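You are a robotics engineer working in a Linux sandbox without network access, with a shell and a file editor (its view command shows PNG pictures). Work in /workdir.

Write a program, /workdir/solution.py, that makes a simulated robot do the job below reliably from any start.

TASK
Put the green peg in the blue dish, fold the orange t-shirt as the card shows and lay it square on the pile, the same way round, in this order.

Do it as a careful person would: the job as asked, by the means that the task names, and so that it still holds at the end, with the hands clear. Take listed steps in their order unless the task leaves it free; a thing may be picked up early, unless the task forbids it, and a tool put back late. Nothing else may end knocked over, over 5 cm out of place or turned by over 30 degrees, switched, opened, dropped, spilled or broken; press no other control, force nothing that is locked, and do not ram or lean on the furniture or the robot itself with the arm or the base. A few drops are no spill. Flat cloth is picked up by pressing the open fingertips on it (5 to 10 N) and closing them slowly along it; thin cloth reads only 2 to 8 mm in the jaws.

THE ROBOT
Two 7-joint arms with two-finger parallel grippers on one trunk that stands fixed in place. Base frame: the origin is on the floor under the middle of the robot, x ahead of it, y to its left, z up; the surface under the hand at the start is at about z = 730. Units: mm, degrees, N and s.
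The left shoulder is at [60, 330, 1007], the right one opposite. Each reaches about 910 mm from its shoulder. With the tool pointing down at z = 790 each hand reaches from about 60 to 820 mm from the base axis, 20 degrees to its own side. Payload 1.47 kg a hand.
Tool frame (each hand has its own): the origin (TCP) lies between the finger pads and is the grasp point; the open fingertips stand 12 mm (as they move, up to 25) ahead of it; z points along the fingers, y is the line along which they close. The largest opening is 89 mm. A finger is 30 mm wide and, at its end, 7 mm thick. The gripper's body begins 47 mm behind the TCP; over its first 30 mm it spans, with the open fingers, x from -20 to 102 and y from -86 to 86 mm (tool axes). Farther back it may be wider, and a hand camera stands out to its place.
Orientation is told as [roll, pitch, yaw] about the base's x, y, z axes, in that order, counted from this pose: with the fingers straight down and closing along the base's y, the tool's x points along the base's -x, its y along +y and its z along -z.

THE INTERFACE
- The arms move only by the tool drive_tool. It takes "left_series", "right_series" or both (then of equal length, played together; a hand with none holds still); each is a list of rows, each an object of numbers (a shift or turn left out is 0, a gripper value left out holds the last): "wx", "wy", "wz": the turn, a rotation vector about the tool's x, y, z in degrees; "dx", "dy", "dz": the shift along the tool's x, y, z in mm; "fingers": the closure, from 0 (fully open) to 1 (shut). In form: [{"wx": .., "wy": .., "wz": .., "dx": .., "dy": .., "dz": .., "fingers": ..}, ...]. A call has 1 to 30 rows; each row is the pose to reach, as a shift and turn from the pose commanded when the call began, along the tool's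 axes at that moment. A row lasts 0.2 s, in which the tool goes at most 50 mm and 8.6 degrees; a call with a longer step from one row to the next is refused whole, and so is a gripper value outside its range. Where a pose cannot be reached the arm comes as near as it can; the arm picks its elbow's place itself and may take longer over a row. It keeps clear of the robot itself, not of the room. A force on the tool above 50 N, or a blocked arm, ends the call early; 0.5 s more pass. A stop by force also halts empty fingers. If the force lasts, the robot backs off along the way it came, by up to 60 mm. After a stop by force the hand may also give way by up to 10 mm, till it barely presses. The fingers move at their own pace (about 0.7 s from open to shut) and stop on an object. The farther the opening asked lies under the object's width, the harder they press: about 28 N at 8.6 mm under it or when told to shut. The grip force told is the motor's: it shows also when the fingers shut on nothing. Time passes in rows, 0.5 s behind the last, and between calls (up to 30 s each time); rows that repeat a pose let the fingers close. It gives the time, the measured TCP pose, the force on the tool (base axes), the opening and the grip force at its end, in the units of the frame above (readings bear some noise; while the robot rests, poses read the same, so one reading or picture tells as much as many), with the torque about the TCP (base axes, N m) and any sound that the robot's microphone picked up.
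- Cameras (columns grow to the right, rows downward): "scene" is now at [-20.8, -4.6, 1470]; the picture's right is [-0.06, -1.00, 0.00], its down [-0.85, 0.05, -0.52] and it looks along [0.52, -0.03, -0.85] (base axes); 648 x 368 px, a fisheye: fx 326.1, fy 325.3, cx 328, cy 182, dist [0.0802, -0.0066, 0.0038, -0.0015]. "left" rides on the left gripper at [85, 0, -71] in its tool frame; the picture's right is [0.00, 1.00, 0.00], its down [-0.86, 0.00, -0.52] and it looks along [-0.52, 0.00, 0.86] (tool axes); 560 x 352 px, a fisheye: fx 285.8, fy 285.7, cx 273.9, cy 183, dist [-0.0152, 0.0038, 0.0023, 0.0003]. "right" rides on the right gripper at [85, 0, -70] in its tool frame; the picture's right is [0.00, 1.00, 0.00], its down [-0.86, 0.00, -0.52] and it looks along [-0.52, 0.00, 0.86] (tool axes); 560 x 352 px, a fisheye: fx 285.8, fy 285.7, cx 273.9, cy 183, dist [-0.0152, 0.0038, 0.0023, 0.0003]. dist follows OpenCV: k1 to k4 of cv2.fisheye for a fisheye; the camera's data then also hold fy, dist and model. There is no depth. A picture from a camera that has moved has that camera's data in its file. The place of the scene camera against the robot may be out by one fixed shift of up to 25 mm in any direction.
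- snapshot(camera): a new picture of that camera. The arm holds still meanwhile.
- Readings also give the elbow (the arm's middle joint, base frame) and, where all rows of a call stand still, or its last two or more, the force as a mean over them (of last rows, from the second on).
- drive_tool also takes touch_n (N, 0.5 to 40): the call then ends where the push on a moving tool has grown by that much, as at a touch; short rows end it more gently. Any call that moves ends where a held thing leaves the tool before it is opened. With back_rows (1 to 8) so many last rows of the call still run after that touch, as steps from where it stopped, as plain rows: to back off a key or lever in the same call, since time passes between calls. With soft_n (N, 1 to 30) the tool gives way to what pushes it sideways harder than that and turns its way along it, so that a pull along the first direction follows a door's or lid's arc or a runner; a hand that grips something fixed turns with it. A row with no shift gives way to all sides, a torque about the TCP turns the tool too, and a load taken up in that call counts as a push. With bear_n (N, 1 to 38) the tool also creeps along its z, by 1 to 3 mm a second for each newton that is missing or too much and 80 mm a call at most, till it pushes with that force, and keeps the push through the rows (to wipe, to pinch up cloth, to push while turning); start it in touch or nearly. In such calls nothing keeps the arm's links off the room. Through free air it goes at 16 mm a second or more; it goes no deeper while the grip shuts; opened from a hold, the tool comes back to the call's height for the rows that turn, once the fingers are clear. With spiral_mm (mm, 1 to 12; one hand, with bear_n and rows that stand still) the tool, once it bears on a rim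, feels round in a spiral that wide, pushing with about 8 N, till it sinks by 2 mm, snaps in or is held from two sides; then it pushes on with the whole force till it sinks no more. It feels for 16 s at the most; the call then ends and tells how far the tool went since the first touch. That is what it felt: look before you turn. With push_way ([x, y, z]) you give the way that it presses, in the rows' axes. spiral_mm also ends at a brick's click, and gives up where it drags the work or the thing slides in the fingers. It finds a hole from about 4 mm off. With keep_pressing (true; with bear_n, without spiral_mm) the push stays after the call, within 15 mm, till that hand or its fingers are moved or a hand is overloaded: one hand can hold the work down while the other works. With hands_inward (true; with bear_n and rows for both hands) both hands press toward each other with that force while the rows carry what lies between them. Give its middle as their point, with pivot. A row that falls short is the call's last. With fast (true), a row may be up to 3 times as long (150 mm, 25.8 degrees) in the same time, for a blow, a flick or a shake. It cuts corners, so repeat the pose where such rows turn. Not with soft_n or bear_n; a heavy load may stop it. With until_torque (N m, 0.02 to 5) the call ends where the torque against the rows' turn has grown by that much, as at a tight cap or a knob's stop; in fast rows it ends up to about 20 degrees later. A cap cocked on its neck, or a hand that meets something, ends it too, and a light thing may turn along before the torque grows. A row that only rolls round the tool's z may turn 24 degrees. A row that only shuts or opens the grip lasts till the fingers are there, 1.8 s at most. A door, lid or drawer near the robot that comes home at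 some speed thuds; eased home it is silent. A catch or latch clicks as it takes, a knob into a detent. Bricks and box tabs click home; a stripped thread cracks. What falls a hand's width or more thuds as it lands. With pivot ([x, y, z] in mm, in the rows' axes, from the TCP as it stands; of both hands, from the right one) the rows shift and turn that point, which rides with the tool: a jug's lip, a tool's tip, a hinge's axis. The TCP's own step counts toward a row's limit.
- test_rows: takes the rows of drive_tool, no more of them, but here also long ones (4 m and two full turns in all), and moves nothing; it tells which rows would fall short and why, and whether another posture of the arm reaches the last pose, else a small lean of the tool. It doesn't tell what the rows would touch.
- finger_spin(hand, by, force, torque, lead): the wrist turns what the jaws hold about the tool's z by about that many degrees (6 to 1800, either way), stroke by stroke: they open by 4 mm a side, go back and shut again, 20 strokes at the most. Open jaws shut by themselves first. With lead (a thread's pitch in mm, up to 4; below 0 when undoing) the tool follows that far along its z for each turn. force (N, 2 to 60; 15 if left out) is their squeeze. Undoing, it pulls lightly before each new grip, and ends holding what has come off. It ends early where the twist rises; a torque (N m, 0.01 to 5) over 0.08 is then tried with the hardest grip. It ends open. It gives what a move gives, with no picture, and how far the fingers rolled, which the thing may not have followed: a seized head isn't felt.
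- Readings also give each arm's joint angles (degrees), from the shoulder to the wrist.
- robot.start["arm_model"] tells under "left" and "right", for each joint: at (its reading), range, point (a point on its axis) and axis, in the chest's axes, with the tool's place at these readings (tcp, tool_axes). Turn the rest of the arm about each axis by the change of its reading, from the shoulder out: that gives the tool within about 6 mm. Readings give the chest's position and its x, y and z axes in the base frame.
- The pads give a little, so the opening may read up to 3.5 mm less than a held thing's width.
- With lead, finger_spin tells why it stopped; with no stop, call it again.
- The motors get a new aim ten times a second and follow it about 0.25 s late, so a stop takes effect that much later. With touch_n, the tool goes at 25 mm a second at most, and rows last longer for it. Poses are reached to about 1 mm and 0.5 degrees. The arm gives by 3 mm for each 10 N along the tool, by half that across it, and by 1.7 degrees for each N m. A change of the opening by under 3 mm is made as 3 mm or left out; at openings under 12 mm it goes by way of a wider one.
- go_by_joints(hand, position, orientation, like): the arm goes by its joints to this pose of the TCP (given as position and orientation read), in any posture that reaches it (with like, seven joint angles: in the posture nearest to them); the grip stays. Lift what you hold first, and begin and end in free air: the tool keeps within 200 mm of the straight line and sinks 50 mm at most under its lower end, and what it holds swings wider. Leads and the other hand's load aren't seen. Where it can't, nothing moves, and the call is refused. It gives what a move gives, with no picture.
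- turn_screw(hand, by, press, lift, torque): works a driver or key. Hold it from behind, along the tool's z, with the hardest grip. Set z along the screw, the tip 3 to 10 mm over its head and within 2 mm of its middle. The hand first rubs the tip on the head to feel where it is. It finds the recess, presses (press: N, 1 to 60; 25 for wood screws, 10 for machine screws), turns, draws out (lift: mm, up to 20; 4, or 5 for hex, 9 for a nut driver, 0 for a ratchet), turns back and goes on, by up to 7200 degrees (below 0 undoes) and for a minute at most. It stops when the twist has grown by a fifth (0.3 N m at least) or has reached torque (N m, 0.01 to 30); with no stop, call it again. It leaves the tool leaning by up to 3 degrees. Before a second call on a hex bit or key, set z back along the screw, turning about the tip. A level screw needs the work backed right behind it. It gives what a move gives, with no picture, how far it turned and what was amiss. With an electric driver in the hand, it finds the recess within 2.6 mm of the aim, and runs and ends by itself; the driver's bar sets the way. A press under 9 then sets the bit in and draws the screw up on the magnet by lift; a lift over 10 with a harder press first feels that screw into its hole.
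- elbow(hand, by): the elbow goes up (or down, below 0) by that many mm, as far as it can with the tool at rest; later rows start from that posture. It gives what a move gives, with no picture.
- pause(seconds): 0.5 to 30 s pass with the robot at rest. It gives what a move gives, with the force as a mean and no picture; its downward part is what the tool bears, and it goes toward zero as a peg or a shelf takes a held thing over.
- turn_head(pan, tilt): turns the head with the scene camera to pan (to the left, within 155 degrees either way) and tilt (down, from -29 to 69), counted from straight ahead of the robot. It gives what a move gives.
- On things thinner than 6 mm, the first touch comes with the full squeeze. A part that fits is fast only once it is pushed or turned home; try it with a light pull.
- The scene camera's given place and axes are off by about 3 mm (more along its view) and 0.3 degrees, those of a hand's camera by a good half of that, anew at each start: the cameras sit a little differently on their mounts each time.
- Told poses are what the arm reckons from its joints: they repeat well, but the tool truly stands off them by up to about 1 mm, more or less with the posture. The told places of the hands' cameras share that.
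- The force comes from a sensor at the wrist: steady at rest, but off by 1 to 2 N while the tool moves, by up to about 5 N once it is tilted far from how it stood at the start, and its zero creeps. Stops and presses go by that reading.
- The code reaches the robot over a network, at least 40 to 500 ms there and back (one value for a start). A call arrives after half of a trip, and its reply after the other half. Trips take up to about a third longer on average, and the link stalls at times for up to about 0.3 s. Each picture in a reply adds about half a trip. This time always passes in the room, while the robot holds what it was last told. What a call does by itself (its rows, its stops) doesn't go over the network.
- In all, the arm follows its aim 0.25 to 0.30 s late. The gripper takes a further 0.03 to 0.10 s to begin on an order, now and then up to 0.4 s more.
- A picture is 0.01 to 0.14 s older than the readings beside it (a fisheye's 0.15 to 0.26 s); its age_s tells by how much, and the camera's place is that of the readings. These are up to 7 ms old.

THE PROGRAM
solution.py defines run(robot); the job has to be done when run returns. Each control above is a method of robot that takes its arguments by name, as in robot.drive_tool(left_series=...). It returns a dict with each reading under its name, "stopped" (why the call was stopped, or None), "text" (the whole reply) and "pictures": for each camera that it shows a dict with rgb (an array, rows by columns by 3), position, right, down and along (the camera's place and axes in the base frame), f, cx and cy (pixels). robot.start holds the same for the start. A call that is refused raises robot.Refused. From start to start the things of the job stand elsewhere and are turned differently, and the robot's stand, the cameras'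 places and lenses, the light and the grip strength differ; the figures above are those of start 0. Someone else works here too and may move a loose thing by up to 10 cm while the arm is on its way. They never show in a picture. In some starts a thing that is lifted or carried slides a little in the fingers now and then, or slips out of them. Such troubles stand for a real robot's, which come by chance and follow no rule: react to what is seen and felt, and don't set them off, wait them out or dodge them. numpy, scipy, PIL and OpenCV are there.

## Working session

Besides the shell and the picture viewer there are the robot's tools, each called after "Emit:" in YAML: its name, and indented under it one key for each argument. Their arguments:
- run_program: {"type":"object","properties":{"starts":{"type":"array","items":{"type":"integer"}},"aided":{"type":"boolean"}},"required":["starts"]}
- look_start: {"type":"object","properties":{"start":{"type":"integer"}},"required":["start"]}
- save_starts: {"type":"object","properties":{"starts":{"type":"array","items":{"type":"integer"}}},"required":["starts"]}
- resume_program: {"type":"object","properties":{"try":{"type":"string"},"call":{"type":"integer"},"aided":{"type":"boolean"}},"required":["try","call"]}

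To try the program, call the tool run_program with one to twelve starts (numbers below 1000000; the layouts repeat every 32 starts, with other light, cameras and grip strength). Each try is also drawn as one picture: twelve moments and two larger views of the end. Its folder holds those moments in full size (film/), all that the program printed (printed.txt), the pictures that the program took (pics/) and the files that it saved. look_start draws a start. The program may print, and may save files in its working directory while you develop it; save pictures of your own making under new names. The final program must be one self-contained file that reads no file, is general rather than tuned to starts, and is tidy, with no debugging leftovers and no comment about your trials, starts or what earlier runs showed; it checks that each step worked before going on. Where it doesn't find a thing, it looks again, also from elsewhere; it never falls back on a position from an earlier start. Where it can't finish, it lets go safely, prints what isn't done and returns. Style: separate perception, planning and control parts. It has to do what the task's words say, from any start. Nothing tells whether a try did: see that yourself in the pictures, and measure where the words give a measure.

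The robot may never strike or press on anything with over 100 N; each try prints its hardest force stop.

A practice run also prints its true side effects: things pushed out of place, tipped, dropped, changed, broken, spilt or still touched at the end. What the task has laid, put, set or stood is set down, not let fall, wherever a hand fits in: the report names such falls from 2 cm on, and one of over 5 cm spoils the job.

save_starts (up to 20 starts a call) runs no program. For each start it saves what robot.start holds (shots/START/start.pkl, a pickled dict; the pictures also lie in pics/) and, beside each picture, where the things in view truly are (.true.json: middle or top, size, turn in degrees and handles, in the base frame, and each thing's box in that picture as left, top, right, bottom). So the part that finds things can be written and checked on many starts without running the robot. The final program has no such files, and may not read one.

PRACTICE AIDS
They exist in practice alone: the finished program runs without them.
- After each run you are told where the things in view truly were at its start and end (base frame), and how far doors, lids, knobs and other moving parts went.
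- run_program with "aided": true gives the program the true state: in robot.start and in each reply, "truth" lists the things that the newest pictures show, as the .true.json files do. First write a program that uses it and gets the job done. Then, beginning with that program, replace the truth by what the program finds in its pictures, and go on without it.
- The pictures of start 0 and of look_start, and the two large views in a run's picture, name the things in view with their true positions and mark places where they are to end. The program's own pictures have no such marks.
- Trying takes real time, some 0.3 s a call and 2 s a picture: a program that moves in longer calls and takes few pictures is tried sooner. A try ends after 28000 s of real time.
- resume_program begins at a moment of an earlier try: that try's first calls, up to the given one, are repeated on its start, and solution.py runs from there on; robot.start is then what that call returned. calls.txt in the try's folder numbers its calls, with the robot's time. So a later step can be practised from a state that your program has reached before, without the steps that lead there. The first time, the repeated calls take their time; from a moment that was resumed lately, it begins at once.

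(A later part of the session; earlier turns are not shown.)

Emit:
run_program:
  starts: [4,7,12,13,14,17,18,19]
  aided: true

```text
start 4: the program ran to its end; ended at 347 s after 206 calls; force stops 0; side effects: none; picture: runs/020_start4/film.png
truly, at the start (base frame, mm): green peg middle [317.0, 24.0, 738.0], turned 13.0 degrees; kid dish top [677.0, 125.0, 735.0], turned -90.0 degrees; orange t-shirt middle [486.0, -215.0, 732.0], its own corners (two of the hem, then the upper outer ends) [[255.0, -382.0, 732.0], [255.0, -49.0, 732.0], [601.0, 37.0, 733.0], [601.0, -467.0, 733.0]], the middle of its top edge [689.0, -215.0, 732.0], 100% lying open; blue dish middle [677.0, 125.0, 744.0], turned -90.0 degrees; folded t-shirt middle [401.0, 199.0, 761.0], turned -76.0 degrees; folded t-shirt middle [403.0, 197.0, 740.0], turned -78.0 degrees; felt pen middle [761.0, 271.0, 737.0], turned 86.0 degrees; folding card middle [803.0, -304.0, 845.0], turned -89.0 degrees; teal mailer right lid wing middle [517.0, 412.0, 731.0], turned to 0.0 degrees (shut 90.0, open 0.0); felt pen cap middle [817.0, 267.0, 737.0], turned 86.0 degrees; teal mailer right inner wall middle [356.0, 327.0, 731.0], turned to -0.0 degrees (shut 90.0, open 0.0); teal mailer right back ear middle [436.0, 403.0, 731.0], turned to 0.0 degrees (shut 90.0, open 0.0); teal mailer right wall top middle [356.0, 359.0, 731.0], turned to -0.0 degrees (shut 90.0, open 0.0); teal mailer right outer wall middle [356.0, 392.0, 731.0], turned to -0.0 degrees (shut 90.0, open 0.0); teal mailer tuck flap middle [592.0, 505.0, 731.0], turned to -0.0 degrees (shut 90.0, open 0.0); teal mailer lid middle [516.0, 505.0, 731.0], turned to -0.0 degrees (shut 90.0, open 0.0)
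truly, at the end (base frame, mm): green peg middle [679.0, 126.0, 743.0], turned 89.0 degrees; kid dish top [677.0, 125.0, 735.0], turned -90.0 degrees; orange t-shirt middle [393.0, 199.0, 784.0], its own corners (two of the hem, then the upper outer ends) [[480.0, 269.0, 780.0], [508.0, 194.0, 778.0], [394.0, 263.0, 786.0], [436.0, 167.0, 782.0]], the middle of its top edge [501.0, 227.0, 778.0], 27% lying open; teal mailer middle [356.0, 505.0, 731.0], turned -90.0 degrees; teal mailer right outer wall middle [356.0, 392.0, 731.0], turned to -0.0 degrees (shut 90.0, open 0.0); teal mailer right front ear middle [276.0, 403.0, 731.0], turned to -0.0 degrees (shut 90.0, open 0.0); teal mailer front wall middle [275.0, 505.0, 731.0], turned to 0.0 degrees (shut 90.0, open 0.0); teal mailer right wall top middle [356.0, 359.0, 731.0], turned to -0.0 degrees (shut 90.0, open 0.0); teal mailer right back ear middle [436.0, 403.0, 731.0], turned to 0.0 degrees (shut 90.0, open 0.0); teal mailer back wall middle [437.0, 505.0, 731.0], turned to -0.0 degrees (shut 90.0, open 0.0); teal mailer right inner wall middle [356.0, 327.0, 731.0], turned to -0.0 degrees (shut 90.0, open 0.0); teal mailer left outer wall middle [356.0, 618.0, 731.0], turned to -0.0 degrees (shut 90.0, open 0.0); teal mailer left back ear middle [436.0, 607.0, 731.0], turned to 0.0 degrees (shut 90.0, open 0.0); teal mailer right lid wing middle [517.0, 412.0, 731.0], turned to 0.0 degrees (shut 90.0, open 0.0); teal mailer lid middle [516.0, 505.0, 731.0], turned to -0.0 degrees (shut 90.0, open 0.0); teal mailer left inner wall middle [356.0, 683.0, 731.0], turned to -0.0 degrees (shut 90.0, open 0.0)
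truly, parts that move: teal mailer right lid wing turns from 90 (shut) to 0 (open) degrees: 0 at the start, 0 to 0 on the way, 0 at the end; teal mailer right inner wall turns from 90 (shut) to 0 (open) degrees: -0 at the start, -0 to -0 on the way, -0 at the end; teal mailer right back ear turns from 90 (shut) to 0 (open) degrees: 0 at the start, 0 to 0 on the way, 0 at the end; teal mailer right wall top turns from 90 (shut) to 0 (open) degrees: -0 at the start, -0 to -0 on the way, -0 at the end; teal mailer right outer wall turns from 90 (shut) to 0 (open) degrees: -0 at the start, -0 to -0 on the way, -0 at the end; teal mailer tuck flap turns from 90 (shut) to 0 (open) degrees: -0 at the start, -0 to -0 on the way, -0 at the end; teal mailer lid turns from 90 (shut) to 0 (open) degrees: -0 at the start, -0 to -0 on the way, -0 at the end; teal mailer right front ear turns from 90 (shut) to 0 (open) degrees: -0 at the start, -0 to -0 on the way, -0 at the end
Done: the peg is in the dish and the folded shirt lies on the pile.

start 7: the program ran to its end; ended at 392 s after 206 calls; force stops 0; side effects: none; picture: runs/020_start7/film.png
truly, at the start (base frame, mm): green peg middle [403.0, -17.0, 738.0], turned 1.0 degrees; kid dish top [677.0, 75.0, 735.0], turned -90.0 degrees; orange t-shirt middle [486.0, -265.0, 732.0], its own corners (two of the hem, then the upper outer ends) [[255.0, -432.0, 732.0], [255.0, -99.0, 732.0], [601.0, -13.0, 733.0], [601.0, -517.0, 733.0]], the middle of its top edge [689.0, -265.0, 732.0], 100% lying open; folded t-shirt middle [412.0, 143.0, 761.0], turned -101.0 degrees; folded t-shirt middle [409.0, 131.0, 740.0], turned -103.0 degrees; folding card middle [808.0, -358.0, 845.0], turned -89.0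 degrees; teal mailer right inner wall middle [356.0, 277.0, 731.0], turned to -0.0 degrees (shut 90.0, open 0.0); teal mailer right wall top middle [356.0, 309.0, 731.0], turned to -0.0 degrees (shut 90.0, open 0.0); blue dish middle [677.0, 75.0, 744.0], turned -90.0 degrees
truly, at the end (base frame, mm): green peg middle [677.0, 74.0, 743.0], turned 91.0 degrees; kid dish top [677.0, 75.0, 735.0], turned -90.0 degrees; orange t-shirt middle [399.0, 146.0, 784.0], its own corners (two of the hem, then the upper outer ends) [[506.0, 150.0, 781.0], [501.0, 86.0, 780.0], [437.0, 196.0, 785.0], [407.0, 94.0, 782.0]], the middle of its top edge [506.0, 117.0, 781.0], 26% lying open; teal mailer back wall middle [437.0, 455.0, 731.0], turned to -0.0 degrees (shut 90.0, open 0.0); teal mailer right back ear middle [436.0, 353.0, 731.0], turned to 0.0 degrees (shut 90.0, open 0.0); teal mailer right lid wing middle [517.0, 362.0, 731.0], turned to 0.0 degrees (shut 90.0, open 0.0); teal mailer lid middle [516.0, 455.0, 731.0], turned to -0.0 degrees (shut 90.0, open 0.0); teal mailer middle [356.0, 455.0, 731.0], turned -90.0 degrees; teal mailer right outer wall middle [356.0, 342.0, 731.0], turned to -0.0 degrees (shut 90.0, open 0.0); teal mailer right wall top middle [356.0, 309.0, 731.0], turned to -0.0 degrees (shut 90.0, open 0.0); teal mailer tuck flap middle [592.0, 455.0, 731.0], turned to -0.0 degrees (shut 90.0, open 0.0); teal mailer left back ear middle [436.0, 557.0, 731.0], turned to 0.0 degrees (shut 90.0, open 0.0); teal mailer left lid wing middle [517.0, 548.0, 731.0], turned to 0.0 degrees (shut 90.0, open 0.0); teal mailer right inner wall middle [356.0, 277.0, 731.0], turned to -0.0 degrees (shut 90.0, open 0.0); teal mailer right front ear middle [276.0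, 353.0, 731.0], turned to -0.0 degrees (shut 90.0, open 0.0); teal mailer front wall middle [275.0, 455.0, 731.0], turned to 0.0 degrees (shut 90.0, open 0.0)
truly, parts that move: teal mailer right inner wall turns from 90 (shut) to 0 (open) degrees: -0 at the start, -0 to -0 on the way, -0 at the end; teal mailer right wall top turns from 90 (shut) to 0 (open) degrees: -0 at the start, -0 to -0 on the way, -0 at the end; teal mailer right back ear turns from 90 (shut) to 0 (open) degrees: 0 at the start, 0 to 0 on the way, 0 at the end; teal mailer right lid wing turns from 90 (shut) to 0 (open) degrees: 0 at the start, 0 to 0 on the way, 0 at the end; teal mailer right outer wall turns from 90 (shut) to 0 (open) degrees: -0 at the start, -0 to -0 on the way, -0 at the end; teal mailer right front ear turns from 90 (shut) to 0 (open) degrees: -0 at the start, -0 to -0 on the way, -0 at the end; teal mailer back wall turns from 90 (shut) to 0 (open) degrees: -0 at the start, -0 to -0 on the way, -0 at the end; teal mailer lid turns from 90 (shut) to 0 (open) degrees: -0 at the start, -0 to -0 on the way, -0 at the end
Done: the peg is in the dish and the folded shirt lies on the pile.

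start 12: the program ran to its end; ended at 375 s after 209 calls; force stops 0; side effects: none; picture: runs/020_start12/film.png
truly, at the start (base frame, mm): green peg middle [281.0, 38.0, 738.0], turned 15.0 degrees; kid dish top [677.0, 175.0, 735.0], turned -90.0 degrees; orange t-shirt middle [486.0, -165.0, 732.0], its own corners (two of the hem, then the upper outer ends) [[254.0, -332.0, 732.0], [255.0, 1.0, 732.0], [601.0, 87.0, 733.0], [601.0, -418.0, 733.0]], the middle of its top edge [689.0, -165.0, 732.0], 100% lying open; blue dish middle [677.0, 175.0, 744.0], turned -90.0 degrees; folded t-shirt middle [447.0, 209.0, 761.0], turned -84.0 degrees; folded t-shirt middle [449.0, 204.0, 740.0], turned -87.0 degrees; felt pen middle [761.0, 321.0, 737.0], turned 86.0 degrees; felt pen cap middle [817.0, 317.0, 737.0], turned 86.0 degrees; teal mailer right lid wing middle [517.0, 461.0, 731.0], turned to 0.0 degrees (shut 90.0, open 0.0); teal mailer right back ear middle [436.0, 452.0, 731.0], turned to 0.0 degrees (shut 90.0, open 0.0); teal mailer right inner wall middle [356.0, 377.0, 731.0], turned to -0.0 degrees (shut 90.0, open 0.0); teal mailer right wall top middle [356.0, 409.0, 731.0], turned to -0.0 degrees (shut 90.0, open 0.0); teal mailer right outer wall middle [356.0, 442.0, 731.0], turned to -0.0 degrees (shut 90.0, open 0.0); teal mailer tuck flap middle [592.0, 555.0, 731.0], turned to -0.0 degrees (shut 90.0, open 0.0); teal mailer lid middle [517.0, 555.0, 731.0], turned to -0.0 degrees (shut 90.0, open 0.0); folding card middle [800.0, -240.0, 845.0], turned -90.0 degrees
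truly, at the end (base frame, mm): green peg middle [678.0, 174.0, 743.0], turned 89.0 degrees; kid dish top [677.0, 175.0, 735.0], turned -90.0 degrees; orange t-shirt middle [429.0, 205.0, 782.0], its own corners (two of the hem, then the upper outer ends) [[529.0, 274.0, 783.0], [545.0, 188.0, 780.0], [447.0, 265.0, 785.0], [461.0, 155.0, 781.0]], the middle of its top edge [538.0, 216.0, 782.0], 27% lying open; teal mailer right back ear middle [436.0, 452.0, 731.0], turned to 0.0 degrees (shut 90.0, open 0.0); teal mailer right outer wall middle [356.0, 442.0, 731.0], turned to -0.0 degrees (shut 90.0, open 0.0); teal mailer right wall top middle [356.0, 409.0, 731.0], turned to -0.0 degrees (shut 90.0, open 0.0); teal mailer back wall middle [437.0, 555.0, 731.0], turned to -0.0 degrees (shut 90.0, open 0.0); teal mailer right lid wing middle [517.0, 461.0, 731.0], turned to 0.0 degrees (shut 90.0, open 0.0); teal mailer middle [356.0, 555.0, 731.0], turned -90.0 degrees; teal mailer right inner wall middle [356.0, 377.0, 731.0], turned to -0.0 degrees (shut 90.0, open 0.0); teal mailer lid middle [517.0, 555.0, 731.0], turned to -0.0 degrees (shut 90.0, open 0.0); teal mailer right front ear middle [277.0, 453.0, 731.0], turned to -0.0 degrees (shut 90.0, open 0.0); teal mailer front wall middle [275.0, 555.0, 731.0], turned to 0.0 degrees (shut 90.0, open 0.0); teal mailer left back ear middle [436.0, 657.0, 731.0], turned to 0.0 degrees (shut 90.0, open 0.0); teal mailer tuck flap middle [592.0, 555.0, 731.0], turned to -0.0 degrees (shut 90.0, open 0.0); teal mailer left lid wing middle [517.0, 648.0, 731.0], turned to 0.0 degrees (shut 90.0, open 0.0)
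truly, parts that move: teal mailer right lid wing turns from 90 (shut) to 0 (open) degrees: 0 at the start, 0 to 0 on the way, 0 at the end; teal mailer right back ear turns from 90 (shut) to 0 (open) degrees: 0 at the start, 0 to 0 on the way, 0 at the end; teal mailer right inner wall turns from 90 (shut) to 0 (open) degrees: -0 at the start, -0 to -0 on the way, -0 at the end; teal mailer right wall top turns from 90 (shut) to 0 (open) degrees: -0 at the start, -0 to -0 on the way, -0 at the end; teal mailer right outer wall turns from 90 (shut) to 0 (open) degrees: -0 at the start, -0 to -0 on the way, -0 at the end; teal mailer tuck flap turns from 90 (shut) to 0 (open) degrees: -0 at the start, -0 to -0 on the way, -0 at the end; teal mailer lid turns from 90 (shut) to 0 (open) degrees: -0 at the start, -0 to -0 on the way, -0 at the end; teal mailer right front ear turns from 90 (shut) to 0 (open) degrees: -0 at the start, -0 to -0 on the way, -0 at the end
Done: the peg is in the dish and the folded shirt lies on the pile.

start 13: the program ran to its end; ended at 365 s after 206 calls; force stops 0; side effects: none; picture: runs/020_start13/film.png
truly, at the start (base frame, mm): green peg middle [421.0, -6.0, 738.0], turned -26.0 degrees; kid dish top [677.0, 125.0, 735.0], turned -90.0 degrees; orange t-shirt middle [486.0, -215.0, 732.0], its own corners (two of the hem, then the upper outer ends) [[254.0, -382.0, 732.0], [255.0, -49.0, 732.0], [601.0, 37.0, 733.0], [601.0, -468.0, 733.0]], the middle of its top edge [689.0, -215.0, 732.0], 100% lying open; blue dish middle [677.0, 125.0, 744.0], turned -90.0 degrees; folded t-shirt middle [449.0, 189.0, 761.0], turned -62.0 degrees; felt pen middle [761.0, 271.0, 737.0], turned 86.0 degrees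; folded t-shirt middle [452.0, 177.0, 740.0], turned -65.0 degrees; felt pen cap middle [817.0, 267.0, 737.0], turned 86.0 degrees; folding card middle [806.0, -302.0, 845.0], turned -89.0 degrees; teal mailer right lid wing middle [517.0, 411.0, 731.0], turned to 0.0 degrees (shut 90.0, open 0.0); teal mailer right back ear middle [436.0, 402.0, 731.0], turned to 0.0 degrees (shut 90.0, open 0.0); teal mailer right inner wall middle [356.0, 327.0, 731.0], turned to -0.0 degrees (shut 90.0, open 0.0); teal mailer tuck flap middle [592.0, 505.0, 731.0], turned to -0.0 degrees (shut 90.0, open 0.0); teal mailer right wall top middle [356.0, 359.0, 731.0], turned to -0.0 degrees (shut 90.0, open 0.0); teal mailer lid middle [517.0, 505.0, 731.0], turned to -0.0 degrees (shut 90.0, open 0.0); teal mailer right outer wall middle [356.0, 392.0, 731.0], turned to -0.0 degrees (shut 90.0, open 0.0)
truly, at the end (base frame, mm): green peg middle [675.0, 124.0, 743.0], turned 91.0 degrees; kid dish top [677.0, 125.0, 735.0], turned -90.0 degrees; orange t-shirt middle [436.0, 184.0, 783.0], its own corners (two of the hem, then the upper outer ends) [[509.0, 266.0, 784.0], [556.0, 203.0, 780.0], [429.0, 247.0, 788.0], [480.0, 159.0, 781.0]], the middle of its top edge [536.0, 228.0, 783.0], 27% lying open; teal mailer right front ear middle [277.0, 403.0, 731.0], turned to -0.0 degrees (shut 90.0, open 0.0); teal mailer right outer wall middle [356.0, 392.0, 731.0], turned to -0.0 degrees (shut 90.0, open 0.0); teal mailer right wall top middle [356.0, 359.0, 731.0], turned to -0.0 degrees (shut 90.0, open 0.0); teal mailer middle [356.0, 505.0, 731.0], turned -90.0 degrees; teal mailer front wall middle [275.0, 505.0, 731.0], turned to 0.0 degrees (shut 90.0, open 0.0); teal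 mailer right inner wall middle [356.0, 327.0, 731.0], turned to -0.0 degrees (shut 90.0, open 0.0); teal mailer right back ear middle [436.0, 402.0, 731.0], turned to 0.0 degrees (shut 90.0, open 0.0); teal mailer back wall middle [437.0, 505.0, 731.0], turned to -0.0 degrees (shut 90.0, open 0.0); teal mailer right lid wing middle [517.0, 411.0, 731.0], turned to 0.0 degrees (shut 90.0, open 0.0); teal mailer left outer wall middle [356.0, 618.0, 731.0], turned to -0.0 degrees (shut 90.0, open 0.0); teal mailer lid middle [517.0, 505.0, 731.0], turned to -0.0 degrees (shut 90.0, open 0.0); folded t-shirt middle [449.0, 189.0, 761.0], turned -62.0 degrees; teal mailer left inner wall middle [356.0, 683.0, 731.0], turned to -0.0 degrees (shut 90.0, open 0.0)
truly, parts that move: teal mailer right lid wing turns from 90 (shut) to 0 (open) degrees: 0 at the start, 0 to 0 on the way, 0 at the end; teal mailer right back ear turns from 90 (shut) to 0 (open) degrees: 0 at the start, 0 to 0 on the way, 0 at the end; teal mailer right inner wall turns from 90 (shut) to 0 (open) degrees: -0 at the start, -0 to -0 on the way, -0 at the end; teal mailer tuck flap turns from 90 (shut) to 0 (open) degrees: -0 at the start, -0 to -0 on the way, -0 at the end; teal mailer right wall top turns from 90 (shut) to 0 (open) degrees: -0 at the start, -0 to -0 on the way, -0 at the end; teal mailer lid turns from 90 (shut) to 0 (open) degrees: -0 at the start, -0 to -0 on the way, -0 at the end; teal mailer right outer wall turns from 90 (shut) to 0 (open) degrees: -0 at the start, -0 to -0 on the way, -0 at the end; teal mailer back wall turns from 90 (shut) to 0 (open) degrees: -0 at the start, -0 to -0 on the way, -0 at the end
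Done: the peg is in the dish and the folded shirt lies on the pile.

start 14: the program ran to its end; ended at 365 s after 206 calls; force stops 0; side effects: none; picture: runs/020_start14/film.png
truly, at the start (base frame, mm): green peg middle [424.0, 9.0, 738.0], turned -29.0 degrees; kid dish top [727.0, 125.0, 735.0], turned -90.0 degrees; orange t-shirt middle [536.0, -215.0, 732.0], its own corners (two of the hem, then the upper outer ends) [[304.0, -382.0, 732.0], [305.0, -49.0, 732.0], [651.0, 37.0, 733.0], [651.0, -468.0, 733.0]], the middle of its top edge [739.0, -215.0, 732.0], 100% lying open; folded t-shirt middle [454.0, 187.0, 761.0], turned -98.0 degrees; folded t-shirt middle [451.0, 173.0, 740.0], turned -100.0 degrees; teal mailer right inner wall middle [406.0, 327.0, 731.0], turned to -0.0 degrees (shut 90.0, open 0.0); teal mailer right wall top middle [406.0, 359.0, 731.0], turned to -0.0 degrees (shut 90.0, open 0.0); teal mailer right outer wall middle [406.0, 392.0, 731.0], turned to -0.0 degrees (shut 90.0, open 0.0); teal mailer right back ear middle [486.0, 402.0, 731.0], turned to 0.0 degrees (shut 90.0, open 0.0); blue dish middle [727.0, 125.0, 744.0], turned -90.0 degrees; teal mailer right front ear middle [327.0, 403.0, 731.0], turned to -0.0 degrees (shut 90.0, open 0.0); teal mailer right lid wing middle [567.0, 411.0, 731.0], turned to 0.0 degrees (shut 90.0, open 0.0); teal mailer middle [406.0, 505.0, 731.0], turned -90.0 degrees; teal mailer back wall middle [487.0, 505.0, 731.0], turned to -0.0 degrees (shut 90.0, open 0.0)
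truly, at the end (base frame, mm): green peg middle [728.0, 127.0, 743.0], turned 89.0 degrees; kid dish top [727.0, 125.0, 735.0], turned -90.0 degrees; orange t-shirt middle [447.0, 188.0, 783.0], its own corners (two of the hem, then the upper outer ends) [[563.0, 218.0, 780.0], [547.0, 137.0, 781.0], [477.0, 241.0, 785.0], [465.0, 138.0, 781.0]], the middle of its top edge [555.0, 165.0, 779.0], 27% lying open; teal mailer right back ear middle [486.0, 402.0, 731.0], turned to 0.0 degrees (shut 90.0, open 0.0); teal mailer back wall middle [487.0, 505.0, 731.0], turned to -0.0 degrees (shut 90.0, open 0.0); teal mailer right lid wing middle [567.0, 411.0, 731.0], turned to 0.0 degrees (shut 90.0, open 0.0); teal mailer lid middle [567.0, 505.0, 731.0], turned to -0.0 degrees (shut 90.0, open 0.0); teal mailer middle [406.0, 505.0, 731.0], turned -90.0 degrees; teal mailer right outer wall middle [406.0, 392.0, 731.0], turned to -0.0 degrees (shut 90.0, open 0.0); teal mailer right wall top middle [406.0, 359.0, 731.0], turned to -0.0 degrees (shut 90.0, open 0.0); teal mailer right inner wall middle [406.0, 327.0, 731.0], turned to -0.0 degrees (shut 90.0, open 0.0); teal mailer left back ear middle [486.0, 607.0, 731.0], turned to 0.0 degrees (shut 90.0, open 0.0); teal mailer tuck flap middle [642.0, 505.0, 731.0], turned to -0.0 degrees (shut 90.0, open 0.0); teal mailer left lid wing middle [567.0, 598.0, 731.0], turned to 0.0 degrees (shut 90.0, open 0.0); teal mailer right front ear middle [327.0, 403.0, 731.0], turned to -0.0 degrees (shut 90.0, open 0.0); teal mailer front wall middle [325.0, 505.0, 731.0], turned to 0.0 degrees (shut 90.0, open 0.0)
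truly, parts that move: teal mailer right inner wall turns from 90 (shut) to 0 (open) degrees: -0 at the start, -0 to -0 on the way, -0 at the end; teal mailer right wall top turns from 90 (shut) to 0 (open) degrees: -0 at the start, -0 to -0 on the way, -0 at the end; teal mailer right outer wall turns from 90 (shut) to 0 (open) degrees: -0 at the start, -0 to -0 on the way, -0 at the end; teal mailer right back ear turns from 90 (shut) to 0 (open) degrees: 0 at the start, 0 to 0 on the way, 0 at the end; teal mailer right front ear turns from 90 (shut) to 0 (open) degrees: -0 at the start, -0 to -0 on the way, -0 at the end; teal mailer right lid wing turns from 90 (shut) to 0 (open) degrees: 0 at the start, 0 to 0 on the way, 0 at the end; teal mailer back wall turns from 90 (shut) to 0 (open) degrees: -0 at the start, -0 to -0 on the way, -0 at the end; teal mailer lid turns from 90 (shut) to 0 (open) degrees: -0 at the start, -0 to -0 on the way, -0 at the end
Done: the peg is in the dish and the folded shirt lies on the pile.

start 17: the program ran to its end; ended at 361 s after 209 calls; force stops 0; side effects: none; picture: runs/020_start17/film.png
truly, at the start (base frame, mm): green peg middle [301.0, 59.0, 738.0], turned 30.0 degrees; kid dish top [677.0, 175.0, 735.0], turned -90.0 degrees; orange t-shirt middle [486.0, -165.0, 732.0], its own corners (two of the hem, then the upper outer ends) [[254.0, -332.0, 732.0], [255.0, 1.0, 732.0], [601.0, 87.0, 733.0], [601.0, -418.0, 733.0]], the middle of its top edge [689.0, -165.0, 732.0], 100% lying open; folded t-shirt middle [428.0, 225.0, 761.0], turned -77.0 degrees; folded t-shirt middle [430.0, 223.0, 740.0], turned -79.0 degrees; blue dish middle [677.0, 175.0, 744.0], turned -90.0 degrees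; teal mailer right inner wall middle [356.0, 377.0, 731.0], turned to -0.0 degrees (shut 90.0, open 0.0); teal mailer right wall top middle [356.0, 409.0, 731.0], turned to -0.0 degrees (shut 90.0, open 0.0); teal mailer right back ear middle [436.0, 452.0, 731.0], turned to 0.0 degrees (shut 90.0, open 0.0); folding card middle [808.0, -245.0, 845.0], turned -90.0 degrees; teal mailer right outer wall middle [356.0, 442.0, 731.0], turned to -0.0 degrees (shut 90.0, open 0.0); teal mailer right lid wing middle [517.0, 461.0, 731.0], turned to 0.0 degrees (shut 90.0, open 0.0)
truly, at the end (base frame, mm): green peg middle [679.0, 174.0, 743.0], turned 90.0 degrees; kid dish top [677.0, 175.0, 735.0], turned -90.0 degrees; orange t-shirt middle [417.0, 225.0, 785.0], its own corners (two of the hem, then the upper outer ends) [[508.0, 288.0, 779.0], [528.0, 209.0, 778.0], [427.0, 290.0, 786.0], [459.0, 183.0, 786.0]], the middle of its top edge [526.0, 248.0, 775.0], 26% lying open; teal mailer right outer wall middle [356.0, 442.0, 731.0], turned to -0.0 degrees (shut 90.0, open 0.0); teal mailer middle [356.0, 555.0, 731.0], turned -90.0 degrees; teal mailer right wall top middle [356.0, 409.0, 731.0], turned to -0.0 degrees (shut 90.0, open 0.0); teal mailer right back ear middle [436.0, 452.0, 731.0], turned to 0.0 degrees (shut 90.0, open 0.0); teal mailer right front ear middle [277.0, 453.0, 731.0], turned to -0.0 degrees (shut 90.0, open 0.0); teal mailer back wall middle [437.0, 555.0, 731.0], turned to -0.0 degrees (shut 90.0, open 0.0); teal mailer right inner wall middle [356.0, 377.0, 731.0], turned to -0.0 degrees (shut 90.0, open 0.0); teal mailer front wall middle [275.0, 555.0, 731.0], turned to 0.0 degrees (shut 90.0, open 0.0); teal mailer right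 lid wing middle [517.0, 461.0, 731.0], turned to 0.0 degrees (shut 90.0, open 0.0); teal mailer lid middle [517.0, 555.0, 731.0], turned to -0.0 degrees (shut 90.0, open 0.0); teal mailer left outer wall middle [356.0, 668.0, 731.0], turned to -0.0 degrees (shut 90.0, open 0.0); teal mailer left back ear middle [436.0, 657.0, 731.0], turned to 0.0 degrees (shut 90.0, open 0.0); teal mailer left front ear middle [277.0, 657.0, 731.0], turned to -0.0 degrees (shut 90.0, open 0.0)
truly, parts that move: teal mailer right inner wall turns from 90 (shut) to 0 (open) degrees: -0 at the start, -0 to -0 on the way, -0 at the end; teal mailer right wall top turns from 90 (shut) to 0 (open) degrees: -0 at the start, -0 to -0 on the way, -0 at the end; teal mailer right back ear turns from 90 (shut) to 0 (open) degrees: 0 at the start, 0 to 0 on the way, 0 at the end; teal mailer right outer wall turns from 90 (shut) to 0 (open) degrees: -0 at the start, -0 to -0 on the way, -0 at the end; teal mailer right lid wing turns from 90 (shut) to 0 (open) degrees: 0 at the start, 0 to 0 on the way, 0 at the end; teal mailer right front ear turns from 90 (shut) to 0 (open) degrees: -0 at the start, -0 to -0 on the way, -0 at the end; teal mailer back wall turns from 90 (shut) to 0 (open) degrees: -0 at the start, -0 to -0 on the way, -0 at the end; teal mailer lid turns from 90 (shut) to 0 (open) degrees: -0 at the start, -0 to -0 on the way, -0 at the end
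Done: the peg is in the dish and the folded shirt lies on the pile.

start 18: the program ran to its end; ended at 380 s after 228 calls; force stops 1, the hardest at 50 N; side effects: none; picture: runs/020_start18/film.png
truly, at the start (base frame, mm): green peg middle [376.0, 121.0, 738.0], turned 16.0 degrees; kid dish top [727.0, 225.0, 735.0], turned -90.0 degrees; orange t-shirt middle [536.0, -115.0, 732.0], its own corners (two of the hem, then the upper outer ends) [[304.0, -282.0, 732.0], [305.0, 51.0, 732.0], [651.0, 137.0, 733.0], [651.0, -368.0, 733.0]], the middle of its top edge [739.0, -115.0, 732.0], 100% lying open; folded t-shirt middle [501.0, 297.0, 761.0], turned -74.0 degrees; folded t-shirt middle [503.0, 294.0, 740.0], turned -76.0 degrees; teal mailer right inner wall middle [406.0, 427.0, 731.0], turned to -0.0 degrees (shut 90.0, open 0.0); teal mailer right wall top middle [406.0, 459.0, 731.0], turned to -0.0 degrees (shut 90.0, open 0.0)
truly, at the end (base frame, mm): green peg middle [729.0, 225.0, 743.0], turned 90.0 degrees; kid dish top [727.0, 225.0, 735.0], turned -90.0 degrees; orange t-shirt middle [486.0, 294.0, 784.0], its own corners (two of the hem, then the upper outer ends) [[585.0, 359.0, 780.0], [600.0, 298.0, 780.0], [484.0, 347.0, 785.0], [527.0, 240.0, 783.0]], the middle of its top edge [592.0, 325.0, 781.0], 26% lying open; teal mailer middle [406.0, 605.0, 731.0], turned -90.0 degrees; teal mailer right outer wall middle [406.0, 492.0, 731.0], turned to -0.0 degrees (shut 90.0, open 0.0); teal mailer right back ear middle [486.0, 502.0, 731.0], turned to 0.0 degrees (shut 90.0, open 0.0); teal mailer back wall middle [487.0, 605.0, 731.0], turned to -0.0 degrees (shut 90.0, open 0.0); teal mailer right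 wall top middle [406.0, 459.0, 731.0], turned to -0.0 degrees (shut 90.0, open 0.0); teal mailer right front ear middle [327.0, 503.0, 731.0], turned to -0.0 degrees (shut 90.0, open 0.0); teal mailer front wall middle [325.0, 605.0, 731.0], turned to 0.0 degrees (shut 90.0, open 0.0); teal mailer right inner wall middle [406.0, 427.0, 731.0], turned to -0.0 degrees (shut 90.0, open 0.0); teal mailer right lid wing middle [567.0, 511.0, 731.0], turned to 0.0 degrees (shut 90.0, open 0.0); teal mailer lid middle [567.0, 605.0, 731.0], turned to -0.0 degrees (shut 90.0, open 0.0); teal mailer left outer wall middle [406.0, 718.0, 731.0], turned to -0.0 degrees (shut 90.0, open 0.0); teal mailer left back ear middle [486.0, 707.0, 731.0], turned to 0.0 degrees (shut 90.0, open 0.0); teal mailer left lid wing middle [567.0, 698.0, 731.0], turned to 0.0 degrees (shut 90.0, open 0.0)
truly, parts that move: teal mailer right inner wall turns from 90 (shut) to 0 (open) degrees: -0 at the start, -0 to -0 on the way, -0 at the end; teal mailer right wall top turns from 90 (shut) to 0 (open) degrees: -0 at the start, -0 to -0 on the way, -0 at the end; teal mailer right back ear turns from 90 (shut) to 0 (open) degrees: 0 at the start, 0 to 0 on the way, 0 at the end; teal mailer right outer wall turns from 90 (shut) to 0 (open) degrees: -0 at the start, -0 to -0 on the way, -0 at the end; teal mailer right lid wing turns from 90 (shut) to 0 (open) degrees: 0 at the start, 0 to 0 on the way, 0 at the end; teal mailer right front ear turns from 90 (shut) to 0 (open) degrees: -0 at the start, -0 to -0 on the way, -0 at the end; teal mailer back wall turns from 90 (shut) to 0 (open) degrees: -0 at the start, -0 to -0 on the way, -0 at the end; teal mailer lid turns from 90 (shut) to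 0 (open) degrees: -0 at the start, -0 to -0 on the way, -0 at the end
Done: the peg is in the dish and the folded shirt lies on the pile.

start 19: the program ran to its end; ended at 331 s after 209 calls; force stops 0; side effects: none; picture: runs/020_start19/film.png
truly, at the start (base frame, mm): green peg middle [357.0, 73.0, 738.0], turned 27.0 degrees; kid dish top [677.0, 175.0, 735.0], turned -90.0 degrees; orange t-shirt middle [486.0, -165.0, 732.0], its own corners (two of the hem, then the upper outer ends) [[254.0, -332.0, 732.0], [255.0, 1.0, 732.0], [601.0, 87.0, 733.0], [601.0, -418.0, 733.0]], the middle of its top edge [689.0, -165.0, 732.0], 100% lying open; folded t-shirt middle [416.0, 244.0, 761.0], turned -92.0 degrees; folded t-shirt middle [414.0, 234.0, 740.0], turned -94.0 degrees; folding card middle [800.0, -220.0, 845.0], turned -89.0 degrees; teal mailer right inner wall middle [356.0, 377.0, 731.0], turned to -0.0 degrees (shut 90.0, open 0.0); teal mailer right wall top middle [356.0, 409.0, 731.0], turned to -0.0 degrees (shut 90.0, open 0.0); blue dish middle [677.0, 175.0, 744.0], turned -90.0 degrees; teal mailer right outer wall middle [356.0, 442.0, 731.0], turned to -0.0 degrees (shut 90.0, open 0.0); teal mailer right back ear middle [436.0, 452.0, 731.0], turned to 0.0 degrees (shut 90.0, open 0.0); teal mailer right lid wing middle [517.0, 461.0, 731.0], turned to 0.0 degrees (shut 90.0, open 0.0); teal mailer right front ear middle [277.0, 453.0, 731.0], turned to -0.0 degrees (shut 90.0, open 0.0)
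truly, at the end (base frame, mm): green peg middle [680.0, 174.0, 743.0], turned 89.0 degrees; kid dish top [677.0, 175.0, 735.0], turned -90.0 degrees; orange t-shirt middle [406.0, 241.0, 783.0], its own corners (two of the hem, then the upper outer ends) [[523.0, 300.0, 778.0], [511.0, 208.0, 781.0], [438.0, 291.0, 785.0], [430.0, 199.0, 780.0]], the middle of its top edge [512.0, 216.0, 784.0], 27% lying open; teal mailer back wall middle [437.0, 555.0, 731.0], turned to -0.0 degrees (shut 90.0, open 0.0); teal mailer right back ear middle [436.0, 452.0, 731.0], turned to 0.0 degrees (shut 90.0, open 0.0); teal mailer middle [356.0, 555.0, 731.0], turned -90.0 degrees; teal mailer right outer wall middle [356.0, 442.0, 731.0], turned to -0.0 degrees (shut 90.0, open 0.0); teal mailer lid middle [517.0, 555.0, 731.0], turned to -0.0 degrees (shut 90.0, open 0.0); teal mailer right lid wing middle [517.0, 461.0, 731.0], turned to 0.0 degrees (shut 90.0, open 0.0); teal mailer right wall top middle [356.0, 409.0, 731.0], turned to -0.0 degrees (shut 90.0, open 0.0); teal mailer right inner wall middle [356.0, 377.0, 731.0], turned to -0.0 degrees (shut 90.0, open 0.0); teal mailer left back ear middle [436.0, 657.0, 731.0], turned to 0.0 degrees (shut 90.0, open 0.0); teal mailer front wall middle [275.0, 555.0, 731.0], turned to 0.0 degrees (shut 90.0, open 0.0); teal mailer right front ear middle [277.0, 453.0, 731.0], turned to -0.0 degrees (shut 90.0, open 0.0); teal mailer left lid wing middle [517.0, 648.0, 731.0], turned to 0.0 degrees (shut 90.0, open 0.0); teal mailer tuck flap middle [592.0, 555.0, 731.0], turned to -0.0 degrees (shut 90.0, open 0.0)
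truly, parts that move: teal mailer right inner wall turns from 90 (shut) to 0 (open) degrees: -0 at the start, -0 to -0 on the way, -0 at the end; teal mailer right wall top turns from 90 (shut) to 0 (open) degrees: -0 at the start, -0 to -0 on the way, -0 at the end; teal mailer right outer wall turns from 90 (shut) to 0 (open) degrees: -0 at the start, -0 to -0 on the way, -0 at the end; teal mailer right back ear turns from 90 (shut) to 0 (open) degrees: 0 at the start, 0 to 0 on the way, 0 at the end; teal mailer right lid wing turns from 90 (shut) to 0 (open) degrees: 0 at the start, 0 to 0 on the way, 0 at the end; teal mailer right front ear turns from 90 (shut) to 0 (open) degrees: -0 at the start, -0 to -0 on the way, -0 at the end; teal mailer back wall turns from 90 (shut) to 0 (open) degrees: -0 at the start, -0 to -0 on the way, -0 at the end; teal mailer lid turns from 90 (shut) to 0 (open) degrees: -0 at the start, -0 to -0 on the way, -0 at the end
Done: the peg is in the dish and the folded shirt lies on the pile.
```

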